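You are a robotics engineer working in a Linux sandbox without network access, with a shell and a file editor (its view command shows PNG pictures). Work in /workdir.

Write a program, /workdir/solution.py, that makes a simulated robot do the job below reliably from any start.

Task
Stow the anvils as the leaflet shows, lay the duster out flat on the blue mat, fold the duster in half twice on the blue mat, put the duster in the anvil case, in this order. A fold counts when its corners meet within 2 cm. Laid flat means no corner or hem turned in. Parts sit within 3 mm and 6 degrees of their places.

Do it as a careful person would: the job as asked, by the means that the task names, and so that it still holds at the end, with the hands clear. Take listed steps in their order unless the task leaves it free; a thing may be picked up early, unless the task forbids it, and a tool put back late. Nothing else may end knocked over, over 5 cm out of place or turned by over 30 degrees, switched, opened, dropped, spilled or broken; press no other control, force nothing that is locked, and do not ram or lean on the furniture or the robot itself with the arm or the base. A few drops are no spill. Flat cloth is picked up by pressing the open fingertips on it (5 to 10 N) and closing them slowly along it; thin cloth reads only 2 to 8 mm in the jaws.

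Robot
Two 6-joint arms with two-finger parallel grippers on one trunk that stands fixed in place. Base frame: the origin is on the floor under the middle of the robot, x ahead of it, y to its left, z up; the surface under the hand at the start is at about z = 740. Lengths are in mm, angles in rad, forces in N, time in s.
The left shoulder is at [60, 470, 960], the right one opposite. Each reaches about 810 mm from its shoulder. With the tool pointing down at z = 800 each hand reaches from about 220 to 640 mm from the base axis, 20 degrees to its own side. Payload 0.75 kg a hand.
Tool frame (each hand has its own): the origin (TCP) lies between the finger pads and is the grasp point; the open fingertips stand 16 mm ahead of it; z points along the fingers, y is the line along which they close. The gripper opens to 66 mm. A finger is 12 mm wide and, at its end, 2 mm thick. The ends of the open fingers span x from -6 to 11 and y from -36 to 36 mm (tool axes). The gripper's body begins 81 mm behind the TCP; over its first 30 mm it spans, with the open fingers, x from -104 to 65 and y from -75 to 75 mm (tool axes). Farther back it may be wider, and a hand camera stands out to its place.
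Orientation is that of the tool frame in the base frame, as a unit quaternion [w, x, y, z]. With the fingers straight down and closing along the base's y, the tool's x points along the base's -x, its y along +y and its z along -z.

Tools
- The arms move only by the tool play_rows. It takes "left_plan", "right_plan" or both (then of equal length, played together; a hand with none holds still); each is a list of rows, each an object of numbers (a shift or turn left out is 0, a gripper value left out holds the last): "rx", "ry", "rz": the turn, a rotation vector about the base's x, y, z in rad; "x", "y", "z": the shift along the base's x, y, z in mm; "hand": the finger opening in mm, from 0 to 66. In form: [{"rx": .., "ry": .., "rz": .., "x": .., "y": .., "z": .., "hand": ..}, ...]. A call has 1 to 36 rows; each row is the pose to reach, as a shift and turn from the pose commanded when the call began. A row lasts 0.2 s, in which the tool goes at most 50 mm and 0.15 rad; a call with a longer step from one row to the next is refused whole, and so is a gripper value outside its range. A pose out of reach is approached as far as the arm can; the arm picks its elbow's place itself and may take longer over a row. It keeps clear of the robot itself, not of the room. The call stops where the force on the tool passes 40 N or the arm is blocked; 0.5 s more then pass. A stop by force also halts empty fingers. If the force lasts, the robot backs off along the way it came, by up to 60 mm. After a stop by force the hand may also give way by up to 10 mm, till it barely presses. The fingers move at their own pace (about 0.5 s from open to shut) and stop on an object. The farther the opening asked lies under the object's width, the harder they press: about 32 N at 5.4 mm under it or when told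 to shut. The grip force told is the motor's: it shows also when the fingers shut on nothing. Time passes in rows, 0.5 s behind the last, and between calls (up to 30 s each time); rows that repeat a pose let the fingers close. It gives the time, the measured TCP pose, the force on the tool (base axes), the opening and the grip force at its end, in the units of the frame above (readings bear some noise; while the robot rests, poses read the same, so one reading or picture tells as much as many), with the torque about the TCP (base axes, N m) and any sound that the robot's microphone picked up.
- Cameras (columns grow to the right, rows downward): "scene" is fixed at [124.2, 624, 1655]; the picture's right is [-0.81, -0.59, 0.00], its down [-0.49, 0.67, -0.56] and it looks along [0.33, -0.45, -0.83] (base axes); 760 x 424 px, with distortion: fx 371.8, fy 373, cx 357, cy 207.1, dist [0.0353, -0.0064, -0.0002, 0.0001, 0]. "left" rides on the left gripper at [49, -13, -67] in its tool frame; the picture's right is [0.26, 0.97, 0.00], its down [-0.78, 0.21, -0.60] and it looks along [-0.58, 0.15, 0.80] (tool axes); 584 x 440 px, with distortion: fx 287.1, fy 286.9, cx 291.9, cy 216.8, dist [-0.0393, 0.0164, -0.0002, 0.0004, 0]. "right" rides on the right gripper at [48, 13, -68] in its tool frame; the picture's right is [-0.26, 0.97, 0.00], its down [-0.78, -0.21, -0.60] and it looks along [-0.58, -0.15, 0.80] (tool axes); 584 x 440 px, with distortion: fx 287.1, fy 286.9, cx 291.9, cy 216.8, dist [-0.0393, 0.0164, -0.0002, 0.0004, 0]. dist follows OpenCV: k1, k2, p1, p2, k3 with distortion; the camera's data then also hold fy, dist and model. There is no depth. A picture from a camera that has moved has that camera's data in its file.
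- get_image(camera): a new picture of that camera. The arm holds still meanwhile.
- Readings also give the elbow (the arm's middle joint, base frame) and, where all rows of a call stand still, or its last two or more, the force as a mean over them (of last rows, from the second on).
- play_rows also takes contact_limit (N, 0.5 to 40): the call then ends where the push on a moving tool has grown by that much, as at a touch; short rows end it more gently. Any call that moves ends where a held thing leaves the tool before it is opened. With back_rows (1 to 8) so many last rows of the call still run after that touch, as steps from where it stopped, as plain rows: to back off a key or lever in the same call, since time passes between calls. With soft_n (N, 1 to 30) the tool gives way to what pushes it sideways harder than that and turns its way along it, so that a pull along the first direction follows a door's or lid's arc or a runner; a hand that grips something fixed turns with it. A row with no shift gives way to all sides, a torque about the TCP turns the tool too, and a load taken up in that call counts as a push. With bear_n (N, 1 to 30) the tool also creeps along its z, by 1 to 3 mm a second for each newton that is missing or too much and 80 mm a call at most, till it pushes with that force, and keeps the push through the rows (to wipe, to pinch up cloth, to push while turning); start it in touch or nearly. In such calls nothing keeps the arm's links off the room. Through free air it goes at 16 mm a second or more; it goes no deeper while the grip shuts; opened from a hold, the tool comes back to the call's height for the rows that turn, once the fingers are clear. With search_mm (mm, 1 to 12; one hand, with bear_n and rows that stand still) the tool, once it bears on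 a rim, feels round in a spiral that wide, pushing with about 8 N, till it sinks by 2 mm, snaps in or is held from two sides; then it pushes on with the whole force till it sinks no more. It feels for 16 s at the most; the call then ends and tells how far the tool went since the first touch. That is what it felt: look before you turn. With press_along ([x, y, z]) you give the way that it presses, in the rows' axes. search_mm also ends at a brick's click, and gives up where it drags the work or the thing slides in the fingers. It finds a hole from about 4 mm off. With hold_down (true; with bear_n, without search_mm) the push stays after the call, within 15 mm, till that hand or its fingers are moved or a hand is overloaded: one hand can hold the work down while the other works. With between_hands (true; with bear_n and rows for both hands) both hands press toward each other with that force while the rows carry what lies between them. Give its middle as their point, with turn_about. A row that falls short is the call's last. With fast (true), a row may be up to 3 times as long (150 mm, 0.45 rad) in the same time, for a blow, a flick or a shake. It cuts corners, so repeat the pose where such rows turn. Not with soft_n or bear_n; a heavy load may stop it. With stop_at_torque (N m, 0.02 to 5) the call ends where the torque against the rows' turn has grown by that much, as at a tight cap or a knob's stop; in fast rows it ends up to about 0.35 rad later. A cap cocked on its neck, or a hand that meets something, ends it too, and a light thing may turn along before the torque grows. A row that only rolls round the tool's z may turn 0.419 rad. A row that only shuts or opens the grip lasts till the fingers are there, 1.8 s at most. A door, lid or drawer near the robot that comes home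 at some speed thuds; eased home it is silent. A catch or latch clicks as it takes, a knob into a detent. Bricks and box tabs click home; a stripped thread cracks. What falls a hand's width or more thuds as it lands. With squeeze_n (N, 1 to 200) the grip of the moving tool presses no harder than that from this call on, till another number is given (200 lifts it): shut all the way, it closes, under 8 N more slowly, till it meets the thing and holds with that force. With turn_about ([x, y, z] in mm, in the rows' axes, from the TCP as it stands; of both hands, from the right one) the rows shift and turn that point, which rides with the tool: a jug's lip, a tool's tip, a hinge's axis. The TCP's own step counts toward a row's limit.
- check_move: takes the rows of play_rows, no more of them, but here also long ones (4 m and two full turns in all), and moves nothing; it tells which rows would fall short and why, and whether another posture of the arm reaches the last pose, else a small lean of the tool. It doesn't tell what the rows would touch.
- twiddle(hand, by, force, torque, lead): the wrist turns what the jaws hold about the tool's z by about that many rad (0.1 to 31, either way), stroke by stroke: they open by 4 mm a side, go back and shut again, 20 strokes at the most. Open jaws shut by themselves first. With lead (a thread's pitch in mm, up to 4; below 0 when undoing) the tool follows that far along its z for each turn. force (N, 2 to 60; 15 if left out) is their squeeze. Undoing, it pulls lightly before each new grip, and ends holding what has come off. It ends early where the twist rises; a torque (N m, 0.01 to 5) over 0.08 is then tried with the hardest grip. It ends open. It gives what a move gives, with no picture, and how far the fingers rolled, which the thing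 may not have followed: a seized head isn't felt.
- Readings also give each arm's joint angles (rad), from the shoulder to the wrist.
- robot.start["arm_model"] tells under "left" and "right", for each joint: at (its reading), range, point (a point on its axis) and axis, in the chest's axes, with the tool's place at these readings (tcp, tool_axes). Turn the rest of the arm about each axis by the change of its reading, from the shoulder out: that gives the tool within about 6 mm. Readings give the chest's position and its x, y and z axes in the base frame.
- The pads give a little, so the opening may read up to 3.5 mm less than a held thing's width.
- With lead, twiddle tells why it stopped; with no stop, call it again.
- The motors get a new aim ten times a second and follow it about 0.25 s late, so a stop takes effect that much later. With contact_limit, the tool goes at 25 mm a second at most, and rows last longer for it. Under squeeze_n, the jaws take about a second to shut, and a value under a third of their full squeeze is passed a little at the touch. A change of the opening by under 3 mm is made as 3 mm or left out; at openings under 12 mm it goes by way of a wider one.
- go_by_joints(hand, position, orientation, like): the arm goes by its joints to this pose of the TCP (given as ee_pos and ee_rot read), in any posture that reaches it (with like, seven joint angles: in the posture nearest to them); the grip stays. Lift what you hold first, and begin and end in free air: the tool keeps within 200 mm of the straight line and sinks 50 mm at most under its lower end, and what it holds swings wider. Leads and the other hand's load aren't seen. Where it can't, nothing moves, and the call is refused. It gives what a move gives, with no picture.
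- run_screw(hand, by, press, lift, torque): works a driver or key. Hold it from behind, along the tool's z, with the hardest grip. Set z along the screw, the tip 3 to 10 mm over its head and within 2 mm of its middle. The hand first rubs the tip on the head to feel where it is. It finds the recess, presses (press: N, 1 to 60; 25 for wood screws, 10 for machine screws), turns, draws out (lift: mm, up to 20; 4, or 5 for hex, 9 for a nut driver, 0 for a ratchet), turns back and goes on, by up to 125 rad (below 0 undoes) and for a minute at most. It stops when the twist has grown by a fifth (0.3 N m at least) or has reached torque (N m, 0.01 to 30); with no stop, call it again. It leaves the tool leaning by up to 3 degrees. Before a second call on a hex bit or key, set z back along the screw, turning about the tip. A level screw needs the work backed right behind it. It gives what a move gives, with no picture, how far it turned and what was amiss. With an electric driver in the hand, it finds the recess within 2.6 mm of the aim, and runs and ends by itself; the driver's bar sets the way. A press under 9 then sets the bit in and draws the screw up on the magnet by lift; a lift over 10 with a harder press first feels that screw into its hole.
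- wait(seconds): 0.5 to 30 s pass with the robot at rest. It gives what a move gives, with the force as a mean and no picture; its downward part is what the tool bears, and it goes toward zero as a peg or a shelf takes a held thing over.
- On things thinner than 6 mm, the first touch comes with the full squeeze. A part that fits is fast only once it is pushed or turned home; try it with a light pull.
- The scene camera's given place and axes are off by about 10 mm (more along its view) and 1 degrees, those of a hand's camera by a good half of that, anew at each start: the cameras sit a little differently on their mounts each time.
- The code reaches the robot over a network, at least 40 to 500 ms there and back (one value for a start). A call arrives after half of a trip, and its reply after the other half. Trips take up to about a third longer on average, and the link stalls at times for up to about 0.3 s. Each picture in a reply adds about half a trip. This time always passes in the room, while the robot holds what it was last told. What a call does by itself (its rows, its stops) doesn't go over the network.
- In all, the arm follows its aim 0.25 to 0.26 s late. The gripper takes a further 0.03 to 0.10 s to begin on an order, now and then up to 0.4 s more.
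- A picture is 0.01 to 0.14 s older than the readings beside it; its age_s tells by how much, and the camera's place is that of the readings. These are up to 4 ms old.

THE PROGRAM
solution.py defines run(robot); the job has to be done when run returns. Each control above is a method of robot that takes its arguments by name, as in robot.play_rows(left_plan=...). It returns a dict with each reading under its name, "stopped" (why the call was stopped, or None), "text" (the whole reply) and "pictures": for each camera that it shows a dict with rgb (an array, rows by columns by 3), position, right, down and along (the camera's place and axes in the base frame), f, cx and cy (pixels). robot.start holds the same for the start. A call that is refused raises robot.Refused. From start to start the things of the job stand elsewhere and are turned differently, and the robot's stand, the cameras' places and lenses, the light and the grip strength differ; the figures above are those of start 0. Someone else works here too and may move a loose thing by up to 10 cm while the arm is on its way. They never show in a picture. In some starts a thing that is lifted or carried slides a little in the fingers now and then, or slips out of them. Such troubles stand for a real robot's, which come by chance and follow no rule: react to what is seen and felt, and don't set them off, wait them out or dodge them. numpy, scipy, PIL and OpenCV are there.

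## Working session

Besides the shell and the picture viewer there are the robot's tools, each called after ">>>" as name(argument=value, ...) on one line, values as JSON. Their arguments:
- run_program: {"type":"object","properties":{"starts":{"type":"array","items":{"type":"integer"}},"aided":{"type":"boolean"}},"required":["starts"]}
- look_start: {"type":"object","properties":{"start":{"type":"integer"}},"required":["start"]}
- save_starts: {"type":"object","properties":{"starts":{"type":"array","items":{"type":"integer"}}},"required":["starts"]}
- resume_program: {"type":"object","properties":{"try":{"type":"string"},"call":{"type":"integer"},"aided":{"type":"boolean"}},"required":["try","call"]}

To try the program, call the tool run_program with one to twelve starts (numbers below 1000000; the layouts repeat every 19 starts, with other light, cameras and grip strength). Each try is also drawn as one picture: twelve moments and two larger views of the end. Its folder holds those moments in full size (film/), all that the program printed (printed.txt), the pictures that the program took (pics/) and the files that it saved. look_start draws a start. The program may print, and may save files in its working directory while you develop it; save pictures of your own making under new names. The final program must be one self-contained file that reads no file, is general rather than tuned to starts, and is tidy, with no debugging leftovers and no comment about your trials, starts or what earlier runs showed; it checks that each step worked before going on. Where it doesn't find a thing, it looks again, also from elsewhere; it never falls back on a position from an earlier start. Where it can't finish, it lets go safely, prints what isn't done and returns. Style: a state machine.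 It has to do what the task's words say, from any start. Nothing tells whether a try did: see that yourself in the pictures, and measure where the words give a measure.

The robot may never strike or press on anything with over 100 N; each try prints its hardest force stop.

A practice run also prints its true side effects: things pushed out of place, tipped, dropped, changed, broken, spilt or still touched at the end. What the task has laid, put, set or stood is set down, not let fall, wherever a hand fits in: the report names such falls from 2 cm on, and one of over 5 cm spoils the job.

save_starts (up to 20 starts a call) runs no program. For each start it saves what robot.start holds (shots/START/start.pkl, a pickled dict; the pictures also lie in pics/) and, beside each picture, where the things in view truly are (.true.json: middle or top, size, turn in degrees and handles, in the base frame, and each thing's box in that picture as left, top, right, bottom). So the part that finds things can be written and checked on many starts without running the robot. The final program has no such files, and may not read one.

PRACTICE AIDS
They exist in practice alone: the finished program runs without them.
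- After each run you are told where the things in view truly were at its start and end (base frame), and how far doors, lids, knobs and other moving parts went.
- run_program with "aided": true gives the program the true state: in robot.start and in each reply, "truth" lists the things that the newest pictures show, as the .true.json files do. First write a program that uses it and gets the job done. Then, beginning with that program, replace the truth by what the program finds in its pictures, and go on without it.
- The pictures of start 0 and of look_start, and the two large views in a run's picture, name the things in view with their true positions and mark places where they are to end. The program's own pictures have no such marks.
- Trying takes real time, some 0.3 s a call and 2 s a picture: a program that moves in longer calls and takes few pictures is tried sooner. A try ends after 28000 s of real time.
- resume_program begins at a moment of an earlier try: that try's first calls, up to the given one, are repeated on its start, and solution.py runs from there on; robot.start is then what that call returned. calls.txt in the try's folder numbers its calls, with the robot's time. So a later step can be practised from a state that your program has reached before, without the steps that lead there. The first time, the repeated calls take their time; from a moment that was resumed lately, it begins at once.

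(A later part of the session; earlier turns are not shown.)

View /workdir/tmp/a.png

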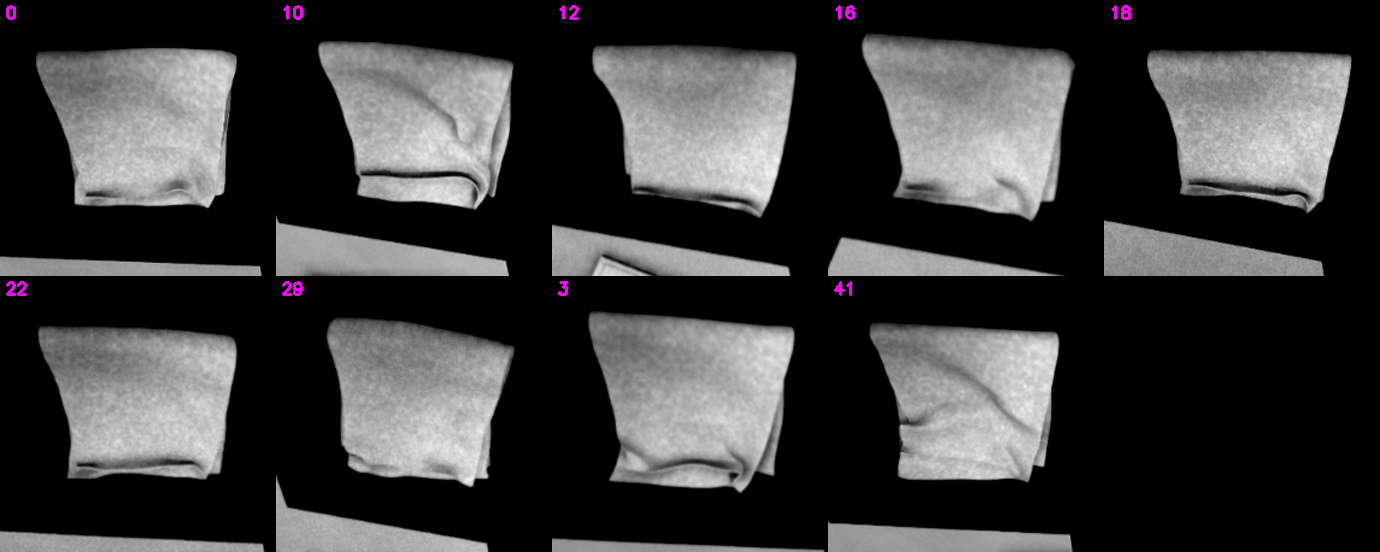

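```bash
cd /workdir && cat lab/sim.py; ls lab; which gcc cc g++ clang tcc; python -c "import numba" ; python -c "import mujoco"
```

```text
import os; os.environ['OMP_NUM_THREADS']=os.environ['OPENBLAS_NUM_THREADS']='1'
import numpy as np, cv2, time, pickle, copy, sys
import scipy.sparse as sp
from scipy.spatial import cKDTree
exec(open('/workdir/src/10_head.py').read())
np.set_printoptions(precision=0, suppress=True, linewidth=200)
N=21; SP=14.0; H=1.2; DT=0.001
ID=np.arange(N*N).reshape(N,N)
def dot(a,b): return np.einsum('ij,ij->i',a,b)
def cross(a,b): return np.c_[a[:,1]*b[:,2]-a[:,2]*b[:,1],a[:,2]*b[:,0]-a[:,0]*b[:,2],a[:,0]*b[:,1]-a[:,1]*b[:,0]]
class Sim:
    def __init__(s, kb=1.0, mu_c=0.3, mu_m=0.6, diag=0, drag=4.0, seed=0, shear=1.0):
        s.kb,s.mu_c,s.mu_m,s.drag,s.shear=kb*9810*SP,mu_c,mu_m,drag,shear
        a,b,c,d=ID[:-1,:-1],ID[1:,:-1],ID[1:,1:],ID[:-1,1:]
        if diag: a,b,c,d=b,c,d,a
        s.T=np.r_[np.dstack([a,b,c]).reshape(-1,3),np.dstack([a,c,d]).reshape(-1,3)]
        G=[(ID[k:-1:2],ID[k+1::2]) for k in(0,1)]+[(ID[:,k:-1:2],ID[:,k+1::2]) for k in(0,1)]+[(a[k::2],c[k::2]) for k in(0,1)]
        s.G=[(i.ravel(),j.ravel(),SP*(1 if k<4 else 2**.5),1 if k<4 else shear) for k,(i,j) in enumerate(G)]
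        s.E=np.vstack([np.c_[g[0],g[1]] for g in s.G]); op={}
        for t in s.T:
            for k in range(3): op[t[k],t[(k+1)%3]]=t[(k+2)%3]
        s.B=np.array([(i,j,op[i,j],op[j,i]) for i,j in s.E if (i,j) in op and (j,i) in op]); s.th=np.zeros(len(s.B))
        s.SB=sp.csr_matrix((np.ones(s.B.size),(s.B.T.ravel(),np.arange(s.B.size))),(N*N,s.B.size))
        s.rng=np.random.default_rng(seed); g=(np.arange(N)-10)*SP
        s.x=np.c_[np.repeat(g,N),np.tile(g,N),H/2+s.rng.random(N*N)*0.05]; s.v=0*s.x; s.n=0; s.pins={}; s.pose={}; s.xb=None; s.floor=None; s.fing={}; s.boxes=[]; s.bx=[]
        s.S=sp.vstack([sp.identity(N*N)]+[sp.csr_matrix((np.tile([u,1-u],len(s.E)),s.E.ravel(),np.arange(len(s.E)+1)*2),(len(s.E),N*N)) for u in(.2,.4,.6,.8)]).tocsr()
    def P(s): return s.x.reshape(N,N,3)
    def corners(s): P=s.P(); return np.array([P[0,0],P[-1,0],P[-1,-1],P[0,-1]])  # D C B A
    def vt(s,I):
        p,a,b,c=(s.x[I[:,k]] for k in range(4)); u,v,w=b-a,c-a,p-a
        uu,uv,vv,wu,wv=dot(u,u),dot(u,v),dot(v,v),dot(w,u),dot(w,v); D=uu*vv-uv*uv
        bb,cc=(vv*wu-uv*wv)/D,(uu*wv-uv*wu)/D; W=np.c_[1-bb-cc,bb,cc]; ins=W.min(1)>-0.02; W=np.maximum(W,0); W/=W.sum(1)[:,None]
        return np.c_[np.ones(len(I)),-W],w-W[:,1:2]*u-W[:,2:]*v,ins
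    def ee(s,I):
        p,q,a,b=(s.x[I[:,k]] for k in range(4)); u,v,r=q-p,b-a,p-a
        A,E,F,C,Bb=dot(u,u),dot(v,v),dot(v,r),dot(u,r),dot(u,v)
        t1=np.clip((Bb*F-C*E+5)/(A*E-Bb*Bb+10),0,1); t2=np.clip((Bb*t1+F)/E,0,1); t1=np.clip((Bb*t2-C)/A,0,1)
        return np.c_[1-t1,t1,t2-1,-t2],r+t1[:,None]*u-t2[:,None]*v,np.ones(len(I),bool)
    def broad(s):
        x=s.x; m=cKDTree(x).sparse_distance_matrix(cKDTree(x[s.T].mean(1)),13,output_type='ndarray'); I=np.c_[m['i'],s.T[m['j']]]; I=I[(I[:,:1]!=I[:,1:]).all(1)]
        s.VT=I[length(s.vt(I)[1])<5.5]
        pr=cKDTree(x[s.E].mean(1)).query_pairs(17,output_type='ndarray'); I=np.c_[s.E[pr[:,0]],s.E[pr[:,1]]]
        I=I[(I[:,0]!=I[:,2])&(I[:,0]!=I[:,3])&(I[:,1]!=I[:,2])&(I[:,1]!=I[:,3])]; s.EE=I[length(s.ee(I)[1])<5.5]; s.xb=x.copy()
    def narrow(s):
        if s.xb is None or abs(s.x-s.xb).max()>3: s.broad()
        W,r,ok=(np.concatenate(z) for z in zip(s.vt(s.VT),s.ee(s.EE))); I=np.r_[s.VT,s.EE]; d=np.sqrt(dot(r,r)); ok&=d<H+1.2
        I,W,s.nrm=I[ok],W[ok],r[ok]/(d[ok,None]+1e-9); s.W=sp.csr_matrix((W.ravel(),I.ravel(),np.arange(len(I)+1)*4),(len(I),N*N)); s.WT=s.W.T.tocsr(); s.A=abs(s.W); s.AT=abs(s.WT); s.xn=s.x.copy()
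    def bend(s):
        a,b,c,d=(s.x[s.B[:,k]] for k in range(4)); e=b-a; n1,n2=cross(e,c-a),cross(d-a,e); L=np.sqrt(dot(e,e))
        th=np.arctan2(dot(cross(n2,n1),e)/L,dot(n1,n2)); dth=wrap(th-s.th); s.th=s.th+dth
        g1,g2=n1*(L/dot(n1,n1))[:,None],n2*(L/dot(n2,n2))[:,None]; t1,t2=(dot(c-a,e)/L**2)[:,None],(dot(d-a,e)/L**2)[:,None]
        k=(-s.kb*(L/SP)**2*(s.th+2.0*dth))[:,None]; g1,g2=g1*k,g2*k
        s.f=s.SB@np.r_[-(1-t1)*g1-(1-t2)*g2,-t1*g1-t2*g2,g1,g2]; s.f[:,2]-=9810
    def step(s,idx,tgt,w):
        if s.n%3==0: s.bend()
        if s.n==0 or abs(s.x-s.xn).max()>0.6: s.narrow()
        s.n+=1; x0=s.x; x=x0+np.clip(s.v*(1-s.drag*DT)+s.f*DT,-600,600)*DT; x[idx]=tgt
        for (i,j,L,k),(wi,wj) in zip(s.G,w):
            xi,xj=x[i],x[j]; d=xj-xi; d*=(k-k*L/np.sqrt(dot(d,d)))[:,None]; x[i]=xi+wi*d; x[j]=xj-wj*d
        for _ in range(3*(s.W.shape[0]>0)):
            x[idx]=tgt
            r=s.W@x; pen=np.maximum(H-dot(r,s.nrm),0); act=pen>0
            if act.any():
                t=r-s.W@x0; t-=dot(t,s.nrm)[:,None]*s.nrm; t*=np.minimum(1,s.mu_c*pen/(np.sqrt(dot(t,t))+1e-9))[:,None]
                x+=s.WT@((np.minimum(pen,0.15)[:,None]*s.nrm-t)*(1/np.maximum(s.A@(s.AT@act.astype(float)),1))[:,None])
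        for S,ST,A,AT,p,ax,vel in s.fing.values():
            q=S@x; o=(q-p-vel*(s.n-s.n0))@ax; D=np.c_[abs(o[:,0])-7+0.15*o[:,2],-o[:,1],o[:,1]-2+0.35*o[:,2],o[:,2]]; k=D.argmax(1); pen=np.maximum(H/2-D.max(1),0); act=pen>0
            if act.any():
                n=np.array([[1,0,.15],[0,-1,0],[0,.94,.33],[0,0,1.]])[k]; n[:,0]*=np.sign(o[:,0]); n=n@ax.T; t=q-S@x0-vel; t-=dot(t,n)[:,None]*n; t*=np.minimum(1,1.0*pen/(np.sqrt(dot(t,t))+1e-9))[:,None]
                x+=ST@((np.minimum(pen,0.3)[:,None]*n-t)*(1/np.maximum(A@(AT@act.astype(float)),0.6))[:,None])
        for S,ST,lo,hi in s.bx:
            q=S@x; D=np.c_[lo-q,q-hi]; k=D.argmax(1); pen=np.maximum(H/2-D.max(1),0); act=pen>0
            if act.any():
                n=np.r_[-np.eye(3),np.eye(3)][k]; t=q-S@x0; t-=dot(t,n)[:,None]*n; t*=np.minimum(1,s.mu_m*pen/(np.sqrt(dot(t,t))+1e-9))[:,None]
                x+=ST@((np.minimum(pen,0.3)[:,None]*n-t)*(1/np.maximum(S@(ST@act.astype(float)),0.6))[:,None])
        fl=H/2 if s.floor is None else s.floor(x)+H/2
        pen=np.maximum(fl-x[:,2],0); t=(x-x0)[:,:2]; x[:,:2]-=t*np.minimum(1,s.mu_m*pen/(np.sqrt(dot(t,t))+1e-9))[:,None]; x[:,2]+=pen
        x[idx]=tgt; s.v=(x-x0)/DT; s.x=x
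    def hold(s,h,nodes,point,axes):
        nodes=np.ravel(nodes); s.pose[h]=(np.array(point,float),axes); s.pins[h]=(nodes,(s.x[nodes]-point)@axes)
    def go(s,t,local={},fing=None,**to):
        n=max(1,int(t/DT/10)); idx=np.concatenate([p[0] for p in s.pins.values()]+[np.zeros(0,int)]); m=np.ones(N*N); m[idx]=0
        w=[((m[i]/(m[i]+m[j]+1e-9))[:,None],(m[j]/(m[i]+m[j]+1e-9))[:,None]) for i,j,_,_ in s.G]
        def at(u):
            o=[np.zeros((0,3))]
            for h,(_,loc) in s.pins.items(): p,ax=between(s.pose[h],to.get(h,s.pose[h]),u); o.append((loc+(local.get(h,loc)-loc)*u)@ax.T+p)
            return np.vstack(o)
        a=at(0)
        for k in range(1,n+1):
            b=at(k/n); s.fing={}; s.n0=s.n
            s.bx=[]
            for lo,hi in s.boxes:
                S=s.S[np.flatnonzero(box_distance(s.S@s.x,lo,hi)<5)]
                if S.shape[0]: s.bx.append((S,S.T.tocsr(),lo,hi))
            if fing:
                Q=s.S@s.x
                for sg in(1,-1):
                    pp=[]
                    for u in((k-1)/n,k/n): p,ax=between(*fing,u); pp.append(p+sg*ax[:,1]*(fing[0][2]+(fing[1][2]-fing[0][2])*u)/2)
                    ax=ax*[1,sg,1]; o=(Q-pp[0])@ax; S=s.S[np.flatnonzero((abs(o[:,0])<20)&(o[:,1]>-6)&(o[:,1]<25)&(o[:,2]<6))]
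                    if S.shape[0]: ST=S.T.tocsr(); s.fing[sg]=(S,ST,S,ST,pp[0],ax,(pp[1]-pp[0])/10)
            for u in range(1,11): s.step(idx,a+(b-a)*(u/10),w)
            a=b
        s.pose.update(to)
        for h in local: s.pins[h]=(s.pins[h][0],local[h])
    def by(s,v,speed=100,rot=(0,0,0)):
        v=np.array(v,float); s.go(max(length(v)/speed,length(np.array(rot))/1.5),**{h:(s.pose[h][0]+v,turn(rot)@s.pose[h][1]) for h in s.pins})
    def pinch(s,**H_):
        """each hand: (nodes under finger a, nodes under finger b, gap); then clamps what lies between the pads"""
        loc={}
        for h,(a,b,gap) in H_.items():
            a,b=np.ravel(a),np.ravel(b); pa,pb=s.x[a].mean(0),s.x[b].mean(0); y=level(pb-pa); s.hold(h,np.r_[a,b],at_height((pa+pb)/2,0),np.c_[np.cross(y,UP),y,UP])
            l=s.pins[h][1].copy(); l[:,2]=np.minimum(l[:,2],2.0); loc[h]=l
        s.go(0.2,local=loc)
        for h,(a,b,gap) in H_.items():
            l=loc[h].copy(); l[:,1]=np.sign(l[:,1])*np.where((l[:,2]<1.2)&(l[:,2].max()>1.2),H/2+.1,gap/2); loc[h]=l
            o=(s.x-s.pose[h][0])@s.pose[h][1]; near=(abs(o[:,1])<8)&(abs(o[:,0])<45)&(o[:,2]>l[:,2].min()-0.6); s.v[near,2]+=200
        s.go(0.3,local=loc); s.go(0.1)
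        for h,(a,b,gap) in H_.items():
            o=(s.x-s.pose[h][0])@s.pose[h][1]; l=loc[h]; ins=(abs(o[:,1])<gap/2+1)&(o[:,0]>l[:,0].min()-5)&(o[:,0]<l[:,0].max()+5)&(o[:,2]>6)
            s.hold(h,np.union1d(s.pins[h][0],np.flatnonzero(ins)),*s.pose[h])
    def clamp(s,h,p,ax,gap=50,end=6):
        s.go(0.6,fing=((p+UP*40,ax,gap),(p,ax,gap))); s.go(0.4,fing=((p,ax,gap),(p,ax,end)))
        o=(s.x-p)@ax; n=np.flatnonzero((abs(o[:,0])<9-0.15*o[:,2])&(abs(o[:,1])<end/2+1)&(o[:,2]<0)); s.hold(h,n,p,ax); return [(int(i//N),int(i%N)) for i in n]
    def release(s,t=0.7): s.pins={}; s.go(t)
    def draw(s,az=180,el=35,size=260,span=260,c=None,text=''):
        V=s.x; c=(V.min(0)+V.max(0))/2 if c is None else np.array(c)
        e=np.array([np.cos(az*DEG)*np.cos(el*DEG),np.sin(az*DEG)*np.cos(el*DEG),np.sin(el*DEG)]); r=unit(np.cross(UP,toward(az*DEG))); u=np.cross(e,r)
        S=size*2; W=np.c_[(V-c)@r,-(V-c)@u]*S/span+S/2; Z=(V-c)@e
        im=np.full((S,S,3),(170,120,80),np.uint8); zb=np.full((S,S),-1e9)
        for t in s.T:
            p=W[t]; lo=np.clip(p.min(0).astype(int),0,S); hi=np.clip(p.max(0).astype(int)+2,0,S); M=np.r_[p.T,[[1,1,1]]]
            if (hi<=lo).any() or abs(np.linalg.det(M))<1e-3: continue
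            X,Y=np.meshgrid(np.arange(lo[0],hi[0]),np.arange(lo[1],hi[1])); B=np.dstack([X,Y,1+0*X])@np.linalg.inv(M).T; z=B@Z[t]
            sl=np.s_[lo[1]:hi[1],lo[0]:hi[0]]; ok=(B.min(-1)>=-0.01)&(z>zb[sl]); n=unit(np.cross(V[t[1]]-V[t[0]],V[t[2]]-V[t[0]]))
            q=((t//N).mean()>10)*1+((t%N).mean()>10)*2
            col=np.array([(90,90,255),(90,230,90),(255,130,255),(230,230,230)][q])*(0.45+0.55*abs(n@unit(e+UP+0.5*r)))*(1 if n@e>0 else 0.8)
            im[sl][ok]=(col*np.where(B.min(-1)<0.04,0.8,1)[...,None])[ok]; zb[sl][ok]=z[ok]
        for nodes,_ in s.pins.values():
            for p in W[nodes].astype(int): cv2.circle(im,tuple(p.tolist()),3,(0,0,0),-1)
        im=cv2.resize(im,(size,size),interpolation=cv2.INTER_AREA); cv2.putText(im,str(text),(3,12),0,0.4,(0,255,255),1); return im
def sheet(ims,cols,name='/workdir/tmp/a.png'):
    ims=list(ims)+[0*ims[0]]*(-len(ims)%cols); cv2.imwrite(name,np.vstack([np.hstack(ims[i:i+cols]) for i in range(0,len(ims),cols)]))
S1=((165,146),(135,116),(85,72),(35,30),(0,9)); S2=((230,140),(155,106),(105,68),(55,28),(25,12),(0,9))
def sweep(s,way,path,speed=100):
    for (b0,z0),(b1,z1) in zip(path,path[1:]): s.by(np.array(way)*(b0-b1)+UP*(z1-z0),speed=speed)
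def fold1(s):
    s.pinch(l=(ID[1,9],ID[1,11],1.4),r=(ID[19,9],ID[19,11],1.4)); s.by((0,0,146),130); s.go(0.5); sweep(s,(0,1,0),S1); s.release(); C=s.corners()
    return 'D-A',C[0]-C[3],'C-B',C[1]-C[2],'top',s.P()[...,2].max().round(),'mid',s.P()[10,0]-s.P()[10,-1]
def pmap(f,jobs):
    from multiprocessing import Pool
    with Pool(2) as p: return p.map(f,jobs,1)

def first(**k):
    f='/workdir/lab/c_%s.pkl'%'_'.join(f'{a}{b}' for a,b in k.items()); s=Sim(**k)
    if os.path.exists(f): s.x,s.th=pickle.load(open(f,'rb'))
    else: fold1(s); pickle.dump((s.x,s.th),open(f,'wb'))
    return s
def say(*a):
    import re; print(re.sub(r' +',' ',re.sub(r'\.(?=[ \]])','',' '.join(map(str,a)))).replace('[ ','['),flush=True)
def result(s): C=s.corners(); return ('DCB-A',*(C[:3]-C[3])[:,:2],'MAX',round(cdist(C,C).max()),'M',(s.P()[0,10]-s.P()[20,10])[:2])

LA,RA=tool_axes(-np.pi/2,29*DEG),tool_axes(np.pi/2,27*DEG)
def add_case(s,cx,cy):
    s.boxes=[(np.array(lo)+[cx,cy,-742],np.array(hi)+[cx,cy,-742]) for lo,hi in CASE_BOXES]
    s.floor=lambda x:6.0*((abs(x[:,0]-cx)<134)&(abs(x[:,1]-cy)<100))
def second(**k):
    f='/workdir/lab/d_%s.pkl'%'_'.join(f'{a}{b}' for a,b in k.items()); s=first(**k)
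    if os.path.exists(f): s.x,s.th=pickle.load(open(f,'rb'))
    else:
        s.pinch(l=(ID[9,[8,12]],ID[11,[8,12]],4.6),r=(ID[9,[1,19]],ID[11,[1,19]],4.6)); s.by((0,0,140),130); s.go(0.5); sweep(s,(1,0,0),S2); s.release(); pickle.dump((s.x,s.th),open(f,'wb'))
    P=s.P(); s.x=(s.x-at_height(s.x.mean(0),0))@turn(UP*heading(P[9,5]-P[0,5])); s.xb=None; s.n=0
    return s
KS=[dict(kb=2.3,diag=0),dict(kb=2.3,diag=1),dict(kb=1.8,diag=0,mu_c=0.6,mu_m=0.9),dict(kb=1.8,diag=1,mu_c=0.6,mu_m=0.9)]
def small(R,n=170): return [cv2.resize(i,(n,n),interpolation=cv2.INTER_AREA) for i in sum(R,[])]
MUJOCO_LOG.TXT
c_kb1.8_diag0_mu_c0.6_mu_m0.9.pkl
c_kb1.8_diag1_mu_c0.6_mu_m0.9.pkl
c_kb2.3_diag0.pkl
c_kb2.3_diag1.pkl
d_kb1.8_diag0_mu_c0.6_mu_m0.9.pkl
d_kb1.8_diag1_mu_c0.6_mu_m0.9.pkl
d_kb2.3_diag0.pkl
d_kb2.3_diag1.pkl
sim.py
t1.py
t10.py
t11.py
t2.py
t3.py
t4.py
t5.py
t6.out
t6.png
t6.py
t7.py
t8.py
t9.pywhich: no gcc in (/usr/local/sbin:/usr/local/bin:/usr/sbin:/usr/bin:/sbin:/bin)
which: no cc in (/usr/local/sbin:/usr/local/bin:/usr/sbin:/usr/bin:/sbin:/bin)
which: no g++ in (/usr/local/sbin:/usr/local/bin:/usr/sbin:/usr/bin:/sbin:/bin)
which: no clang in (/usr/local/sbin:/usr/local/bin:/usr/sbin:/usr/bin:/sbin:/bin)
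which: no tcc in (/usr/local/sbin:/usr/local/bin:/usr/sbin:/usr/bin:/sbin:/bin)
Traceback (most recent call last):
  File "<string>", line 1, in <module>
    import numba
ModuleNotFoundError: No module named 'numba'
```

```bash
cd /workdir && wc -l src/*.py && cat src/60_duster.py
```

```text
  159 src/10_head.py
  265 src/20_view.py
   59 src/25_outline.py
  154 src/27_anvil.py
  292 src/30_arm.py
  220 src/40_rig.py
  308 src/50_anvilwork.py
  115 src/55_tow.py
  422 src/60_duster.py
   67 src/70_job.py
 2061 total
def pinch_hold(arm, point, across, facing, tilt=0.0, lean=0.0):
    """A hold that closes along across, with both tips on the cloth, tilted as far as reach needs.

    Of the two ways to turn the hand it takes the one nearer to the heading facing. With lean,
    the finger ahead along across stands higher than the other.
    """
    yaw = facing + wrap(heading(across) + np.pi / 2 - facing, np.pi)
    options = [(each, 0.0) for each in np.arange(tilt, 34 * DEG, DEG)]
    options += [(34 * DEG, share) for share in np.linspace(0, 1, 21)]
    for each, share in options:
        axes = turn(np.cross(across, UP) * lean) @ tool_axes(yaw, each)
        axes = turn(UP * share * wrap(arm.bearing(point) - yaw)) @ axes
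        if arm.spare(point, axes) > 0 or tilt < 0:
            break
    return point, axes


def fold_line(firsts, seconds):
    """A point on the line that best mirrors some corners onto others, and the way across it."""
    firsts, seconds = np.array(firsts), np.array(seconds)
    middle = (firsts + seconds).mean(axis=0) / 2

    def miss(across):
        return (length(firsts - 2 * np.outer((firsts - middle) @ across, across) - seconds) ** 2).sum()

    angles = heading((seconds - firsts).sum(axis=0)) + np.linspace(-0.1, 0.1, 81)
    return middle, min(map(toward, angles), key=miss)


class Bite:
    """A hold on an edge of several layers: one finger pins them, the other sweeps in over the mat."""

    def __init__(self, point, axes, outward, thickness):
        self.point, self.axes, self.thickness = point, axes, thickness
        self.outward = axes[:, 1] * np.sign(axes[:, 1] @ outward)

    def hold(self, gap, lead=0.0):
        gap = max(gap, 3)
        lean = turn(np.cross(UP, self.outward) * self.thickness / max(gap, 17))
        return self.point + self.outward * (gap - lead) - lean @ self.outward * gap / 2, lean @ self.axes


class DusterStates:
    """The states that lay out, fold and stow the duster. Each returns the next state."""

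    def __init__(self, rig, then):
        self.rig, self.then = rig, then
        self.left, self.right = (rig.arms[side] for side in SIDES)
        self.places = rig.calibration
        mat = self.places.mat
        # Off the robot's middle, where one arm can reach past the other.
        self.goal = np.array([mat[0] - 47, np.copysign(np.clip(abs(mat[1]), 70, 90), mat[1]), 0.0])
        self.towing = Towing(self.places, self.goal)
        self.middle = to_base(mat, (-20, -MAT_HALF - 60, MAT_TOP))
        self.outline = None
        self.stage = self.check_flat
        self.smoothed, self.squarings = [], 0
        self.holds = {}

    # Looking.

    def survey(self, z=MAT_TOP + 1, height=313.0):
        """Look at the duster from as many places as it takes to see all of its outline."""
        arm, other = (self.left, self.right) if self.middle[1] > -30 else (self.right, self.left)
        self.rig.park(other)
        outline, targets = Outline(self.places.mat, z), [self.middle]
        elsewhere = [to_base(self.places.mat, (0, y, z)) for y in (-300, 0, 150 * arm.sign)]
        for _ in range(6):
            point = at_height(targets[-1] + (-0.39 * height, 10 * arm.sign, 0), MAT_TOP + height)
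            point[:2] = np.clip(point[0], 270, 480), arm.sign * max(arm.sign * point[1], -40)
            self.rig.reach({arm: (point, tool_axes(-0.26 * arm.sign, -0.06))}, OPEN)
            outline.add(self.rig.look(arm))
            unseen = outline.points[outline.hidden] if outline.area > 4000 else np.array(elsewhere)
            if not len(unseen):
                break
            targets.append(unseen[cdist(unseen, targets).min(axis=1).argmax()])
        if outline.area < 4000:
            raise GiveUp("the duster is nowhere to be seen")
        self.outline, self.middle = outline, outline.middle()
        return outline.corners()

    def glance(self, arm, z=MAT_TOP + 1):
        """The part of the outline that a hand sees from just above its hold."""
        outline = Outline(self.places.mat, z).add(self.rig.look(arm))
        if outline.area < 1000:
            raise Hitch("the duster is not under the hand")
        return outline

    def place(self):
        """The open duster's x, y and yaw, from its left hem."""
        far, near = self.outline.corners()[:2]
        along = level(far - near)
        return np.r_[((far + near) / 2 + np.cross(along, UP) * CLOTH / 2)[:2], heading(along)]

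    # Moving.

    def stroke(self, arm, start, end, step=10.0):
        """Slide the cloth under the shut fingertips from one point to another."""
        start, end = at_height(start, MAT_TOP), at_height(end, MAT_TOP)
        trailing = -6 * DEG if arm.distance(end) > arm.distance(start) else 6 * DEG
        holds = {arm: (start, tool_axes(arm.bearing(start) - 0.3 * arm.sign, trailing))}
        self.rig.park(self.left if arm is self.right else self.right)
        self.rig.reach(moved(holds, UP * 50), 0)
        self.rig.touch(holds, 4.5)
        self.rig.carry(holds, moved(holds, end - start + 12 * unit(end - start)), step=step)
        self.rig.rise(holds, 50)

    def pinch(self, holds, lift):
        """Press the open fingertips on the cloth, shut and lift them; harder where they get nothing."""
        rig, gap = self.rig, max(arm.gap for arm in holds)
        self.holds = empty = holds
        for force in (5.0, 7.5, 10.0):
            with suppress(Slip):
                rig.touch(empty, force)
                rig.grip(empty, [0, 0])
                if not self.empty_holds():
                    rig.lift(moved(holds, lift))
            empty = self.empty_holds()
            if not empty:
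                return moved(holds, lift)
            rig.grip(empty, [gap])
        raise Hitch("the fingers get no hold on the duster")

    def gather(self, bites, force):
        """Press down on bites, by arm, and shut the fingers so that the inner ones stay put.

        The mat's friction holds a hand back, so it is led by as much as it is found to trail.
        """
        rig, gap = self.rig, max(arm.gap for arm in bites)
        self.holds = {arm: bite.hold(gap) for arm, bite in bites.items()}
        rig.touch(self.holds, force)
        leads, presses = dict.fromkeys(bites, 5.0), {arm: arm.press for arm in bites}
        for rows in (1, *[2] * 9):
            gaps = [each * (each > 9) for each in gap - 4 * np.arange(1, rows + 1)]
            try:
                self.work_fingers(bites, gaps, leads)
                gap = gaps[-1]
            except Slip:
                gap = max(arm.gap for arm in bites)
            if not gap:
                break
            for arm, bite in bites.items():
                leads[arm] += (arm.tip() - bite.hold(arm.gap, V.get('bias', 1.0))[0]) @ bite.outward
                arm.press = presses[arm]
        rig.wait(0.5)
        self.take_hold({arm: bite.hold(0) for arm, bite in bites.items()})

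    def work_fingers(self, bites, gaps, leads):
        poses = {arm: [arm.tip_pose(*bites[arm].hold(gap, leads[arm])) for gap in gaps] for arm in bites}
        self.rig.follow(poses, gaps)

    def unroll(self, holds, way, gap):
        """Open the fingers only toward a way, so that the gathered cloth springs out that way."""
        bites = {arm: Bite(*hold, way, 0.0) for arm, hold in holds.items()}
        self.holds = {}
        self.work_fingers(bites, np.linspace(16, gap, 4), Counter())
        self.rig.rise(bites, 70)

    def slide(self, start, shift):
        """Draw the top layer alone by a shift, under the lightly pressed fingertips."""
        arm = min((self.left, self.right), key=lambda arm: arm.distance(start))
        holds = {arm: (at_height(start, MAT_TOP + 1), tool_axes(arm.bearing(start) - 0.3 * arm.sign))}
        self.rig.park(self.left if arm is self.right else self.right)
        self.rig.reach(moved(holds, UP * 40), 0)
        self.rig.touch(holds, 3.0)
        end, there = arm.tip() + shift, moved(holds, shift)
        self.rig.carry(holds, there, step=6)
        self.rig.carry(there, moved(there, at_height(end - arm.tip(), 0)))
        self.rig.rise(holds, 40)

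    def empty_holds(self):
        return {arm: hold for arm, hold in self.holds.items() if arm.gap < 0.8 or arm.squeeze < 1.5}

    def take_hold(self, holds):
        self.holds = holds
        for arm in holds:
            arm.press = 0.0
        self.check_hold()

    def check_hold(self):
        if self.empty_holds():
            raise Hitch("the fingers hold no cloth")

    def release(self, gap=40.0):
        arms, self.holds = list(self.holds), {}
        self.rig.grip(arms, [gap])
        self.rig.rise(arms, 60)

    def drape(self, start, end, way, sweep):
        """Lift the held line till both halves hang, and sweep it along a way down to a point.

        Each stage of the sweep is how far back, how high and how far trailing the fingers are.
        """
        first, second = (point for point, _ in start.values())
        swing = turn(UP * wrap(heading(way) + np.pi / 2 - heading(first - second), np.pi))

        def stage(back, height, trail):
            middle = at_height(end, MAT_TOP + height) - way * back
            lean = turn(np.cross(UP, way) * trail * DEG)
            return self.rig.apart({
                arm: (middle + swing @ (point - (first + second) / 2), lean @ swing @ axes)
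                for arm, (point, axes) in start.items()
            })  # fmt: skip

        stages = [stage(*each) for each in sweep]
        self.rig.carry(start, self.rig.apart(moved(start, UP * (MAT_TOP + 140 - first[2]))), stages[0])
        self.rig.wait(1.0)
        self.check_hold()
        self.rig.carry(*stages, step=12)
        self.middle = at_height(end - way * CLOTH / 4, MAT_TOP)
        self.release()

    def let_go(self):
        """Lay back what is held after a hitch; returns the state to go on with."""
        holds, self.holds = self.holds, {}
        with suppress(Hitch):
            if any(arm.gap > 0.8 for arm in holds):
                self.rig.lift(moved(holds, UP * 8))
        for arm in sorted((self.left, self.right), key=lambda arm: -arm.tip()[0]):
            with suppress(Hitch):
                if arm in holds:
                    self.rig.grip(holds, [40])
            if arm.tip()[2] < WALL_TOP + 20:
                self.rig.rise([arm], 60)
        return self.stage

    # Laying it flat.

    def lift_corner(self):
        """Carry the near left corner over the mat's edge, so that the hem follows at a slant."""
        arm, (far, near) = self.right, self.outline.corners()[:2]
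        along = level(far - near)
        inward = unit(along + np.cross(along, UP))
        shift = (75 - to_own(self.places.mat, near)[1] - MAT_HALF) * np.array([-0.4, 1, 0])
        shift[0] = max(shift[0], -160 - to_own(self.places.mat, near)[0])

        def hold(corner):
            point = at_height(corner + 20 * inward, BENCH + 1)
            return {arm: pinch_hold(arm, point, along, arm.bearing(point))}

        self.rig.reach(moved(hold(near), UP * 60), 36)
        holds = hold(self.glance(arm).corner(-inward))
        lifted = self.pinch(holds, np.array([0, 10, 40]))
        path = 0.6 * shift + UP * 40, shift + UP * 8
        self.rig.carry(lifted, *(moved(holds, by) for by in path), step=10)
        self.release(46)
        self.middle = self.middle + shift / 2
        return self.check_flat

    def check_flat(self):
        corners, place = self.survey(), self.place()
        off = (place[:2] - self.goal[:2]) * (1, np.sign(self.goal[1]))
        there = length(off) < 18 and off[0] - off[1] < 14 and abs(place[2]) < 4 * DEG
        there &= self.places.mat_depth(corners).min() > 0
        short = CLOTH - length(corners[:2] - corners[2:]).min() / np.sqrt(2)
        on_bench = to_own(self.places.mat, corners)[:, 1].min() > BENCH_RIGHT + 20
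        if on_bench and short > (min(5.5 + len(self.smoothed) / 2, 8) if there else 9):
            if self.plan_smoothing():
                return self.smooth_duster
        return self.fold_once if there and short < 9 else self.tow_duster

    def tow_duster(self):
        place = self.place()
        stroke = self.towing.first_stroke(place, self.outline)
        if stroke is None:
            return self.lift_corner
        self.stroke(*stroke)
        self.middle = at_height(place + 0.8 * (stroke[2] - stroke[1]), MAT_TOP)
        return self.check_flat

    def plan_smoothing(self):
        """A corner by which to draw out the shorter diagonal, and the stroke; not the last one again."""
        corners, options = self.outline.corners(), []
        shorter = length(corners[:2] - corners[2:]).argmin()
        for index, arm in product({shorter, shorter + 2} - set(self.smoothed[-1:]), self.rig.arms.values()):
            span = corners[index] - corners[index - 2]
            start = corners[index] - 26 * level(span)
            end = start + level(span) * min(1.5 * (CLOTH * np.sqrt(2) - length(span)) + 15, 90)
            inside = self.places.mat_depth(np.array([start, end])).min()
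            if inside > 5 and arm.distance(end) < np.clip(arm.distance(start), 600, 700):
                options.append((inside - arm.distance(end), index, (arm, start, end)))
        return options and max(options, key=lambda option: option[0])[1:]

    def smooth_duster(self):
        corner, stroke = self.plan_smoothing()
        self.smoothed.append(corner)
        self.stroke(*stroke, step=7)
        return self.check_flat

    # Folding it.

    def fold_once(self):
        far_left, near_left, near_right, far_right = self.outline.corners()
        near, far = (self.right, self.left) if self.goal[1] > 0 else (self.left, self.right)
        middle, across = fold_line([far_right, near_right], [far_left, near_left])
        along, middle = np.cross(across, UP), at_height(middle, MAT_TOP)
        holds = {far: pinch_hold(far, middle + 124 * along, across, 0.0)}

        def ease(hold):
            readings = self.rig.readings(holds | {near: hold})
            points, radii = near.body(readings[near], 36)
            to_platform = (box_distance(points, *PLATFORM) - radii).min()
            return min(self.rig.room(readings, 4.0, as_read=True) - 32, 1.3 * to_platform)

        tilts = np.arange(8, 33, 3) * DEG
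        holds[near] = max((pinch_hold(near, middle - 122 * along + across, across, 0.0, tilt) for tilt in tilts), key=ease)
        self.rig.reach(moved(holds, UP * 60), V.get('w', 30))
        if not 8 < self.glance(far).depth(holds[far][0]) < 40:
            raise Hitch("the duster has moved")
        end = np.array([self.goal[0] + 6, 95 if self.goal[1] > 0 else min(0, self.places.mat[1] + 112), 0])
        sweep = (165, 146, 0), (135, 116, 0), (85, 72, 0), (35, 30, 0), (0, 9, 0)
        self.drape(self.pinch(holds, UP * 40), end, toward(np.pi / 2), sweep)
        self.stage = self.check_first_fold
        return self.stage

    def crease(self):
        """The x, y and yaw of the middle of the first crease."""
        ahead = toward(self.outline.yaw())
        near, far = (self.outline.edge(self.middle + by * ahead, np.cross(UP, ahead)) for by in (-80, 80))
        return np.r_[(near + far)[:2] / 2, heading(far - near)]

    def plan_squaring(self):
        """Where and how far to slide the top layer, if it lies askew on the bottom one."""
        crease = self.crease()
        points = to_own(crease, self.outline.points)
        hem = points[points[:, 1] < -100]
        corner = hem[(hem @ [1, -0.2, 0]).argmax()]
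        askew, too_wide = np.ptp(hem[:, 0]) - CLOTH + 2, corner[1] + CLOTH / 2 - 6
        if too_wide > 8:
            return to_base(crease, (corner[0] - 30, -40, 0)), too_wide * toward(crease[2] + np.pi / 2)
        if askew > 4:
            return to_base(crease, corner + (-22 - askew, 25, 0)), askew * toward(crease[2])
        return None

    def check_first_fold(self):
        self.survey(MAT_TOP + 2)
        return self.square_fold if self.squarings < 3 and self.plan_squaring() else self.fold_twice

    def square_fold(self):
        self.squarings += 1
        self.slide(*self.plan_squaring())
        return self.check_first_fold

    def fold_twice(self):
        """Take both layers of the near end, beside its crease and its hem, and lay it on the far end."""
        rig, crease, deep = self.rig, self.crease(), V.get('bite', 35)
        ahead, gap = toward(crease[2]), deep + 8
        lanes = {self.left: to_base(crease, (0, -21, 0)), self.right: to_base(crease, (0, -118, 0))}
        spots = {arm: self.outline.edge(lane, -ahead) for arm, lane in lanes.items()}

        def bite(arm, edge):
            point = at_height(edge + deep * ahead, MAT_TOP)
            _, axes = pinch_hold(arm, point, ahead, -np.pi / 2 * arm.sign, 33 * DEG)
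            return Bite(point, axes, -ahead, V.get('thin', 1.4))

        rig.reach(moved({arm: bite(arm, spot).hold(gap) for arm, spot in spots.items()}, UP * 45), gap)
        edges = {arm: self.glance(arm).edge(spot, -ahead) for arm, spot in spots.items()}
        if max(length(edges[arm] - spots[arm]) for arm in spots) > 12:
            raise Hitch("the duster has moved")
        bites = {arm: bite(arm, edge) for arm, edge in edges.items()}
        self.gather(bites, V.get('force', 3.5))

        def stage(share, height):
            shift = ahead * share * (CLOTH - 2 * deep + V.get('past', 2)) + UP * height
            return rig.apart({arm: (each.point + shift, each.axes) for arm, each in bites.items()})

        arc = (0.1, 33), (0.28, 72), (0.52, 88), (0.74, 68), (0.92, 30), (1, V.get('land', 10))
        stages = [stage(*each) for each in arc]
        rig.lift(stages[0])
        self.check_hold()
        rig.carry(*stages, step=13)
        self.check_hold()
        self.middle = self.middle + ahead * CLOTH / 4
        self.stage = self.check_second_fold
        self.unroll(stages[-1], ahead, V.get('free', 40))
        return self.stage

    def check_second_fold(self):
        self.middle[1] = max(self.middle[1], -25)
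        self.survey(MAT_TOP + 6, 190)
        return self.stow_duster

    # Putting it away.

    def stow_duster(self):
        """Gather the closed left edge against one finger, and draw the duster over the case's wall."""
        arm, rig, case = self.left, self.rig, self.places.case
        yaw, deep, gap = self.outline.yaw(), V.get('deep', 38), V.get('wide', 50)
        outward = toward(yaw + np.pi / 2)
        edge = self.outline.edge(self.middle, outward)
        _, axes = pinch_hold(arm, edge - (deep - 10) * outward, -outward, 0.0)

        def bite(edge):
            return Bite(at_height(edge - deep * outward, MAT_TOP + 1), axes, outward, 5.0)

        rig.park(self.right)
        rig.reach(moved({arm: bite(edge).hold(gap)}, UP * 60), gap)
        closer = self.glance(arm, MAT_TOP + 7).edge(edge, outward)
        if length(closer - edge) > 15:
            raise Hitch("the duster has moved")
        self.gather({arm: bite(closer)}, V.get('press', 3.5))

        axes = tool_axes(case[2] - yaw + heading(np.cross(axes[:, 1], UP)), 12 * DEG)
        start, over = to_own(case, closer)[1] - deep, WALL_TOP + 14
        path = [(start + 35, over), (-60, over), (-5, WALL_TOP), (76 - deep, FELT_TOP + 10)]
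        bites = [Bite(to_base(case, (-37, y, z)), axes, outward, 5.0) for y, z in path]
        stages = [{arm: each.hold(0)} for each in bites]
        rig.carry(self.holds, moved(self.holds, UP * 20 + 6 * outward), *stages[:2], step=12)
        self.check_hold()
        rig.carry(*stages[1:], step=12)
        gaps = [14, 20, 26, 32]
        rig.follow({arm: [arm.tip_pose(*bites[-1].hold(gap)) for gap in gaps]}, gaps)
        self.holds, self.stage = {}, self.check_stowed
        rig.rise([arm], 90)
        return self.stage

    def check_stowed(self):
        self.middle = to_base(self.places.case, (-37, 0, FELT_TOP))
        self.survey(FELT_TOP + 6, 190)
        return self.then
```

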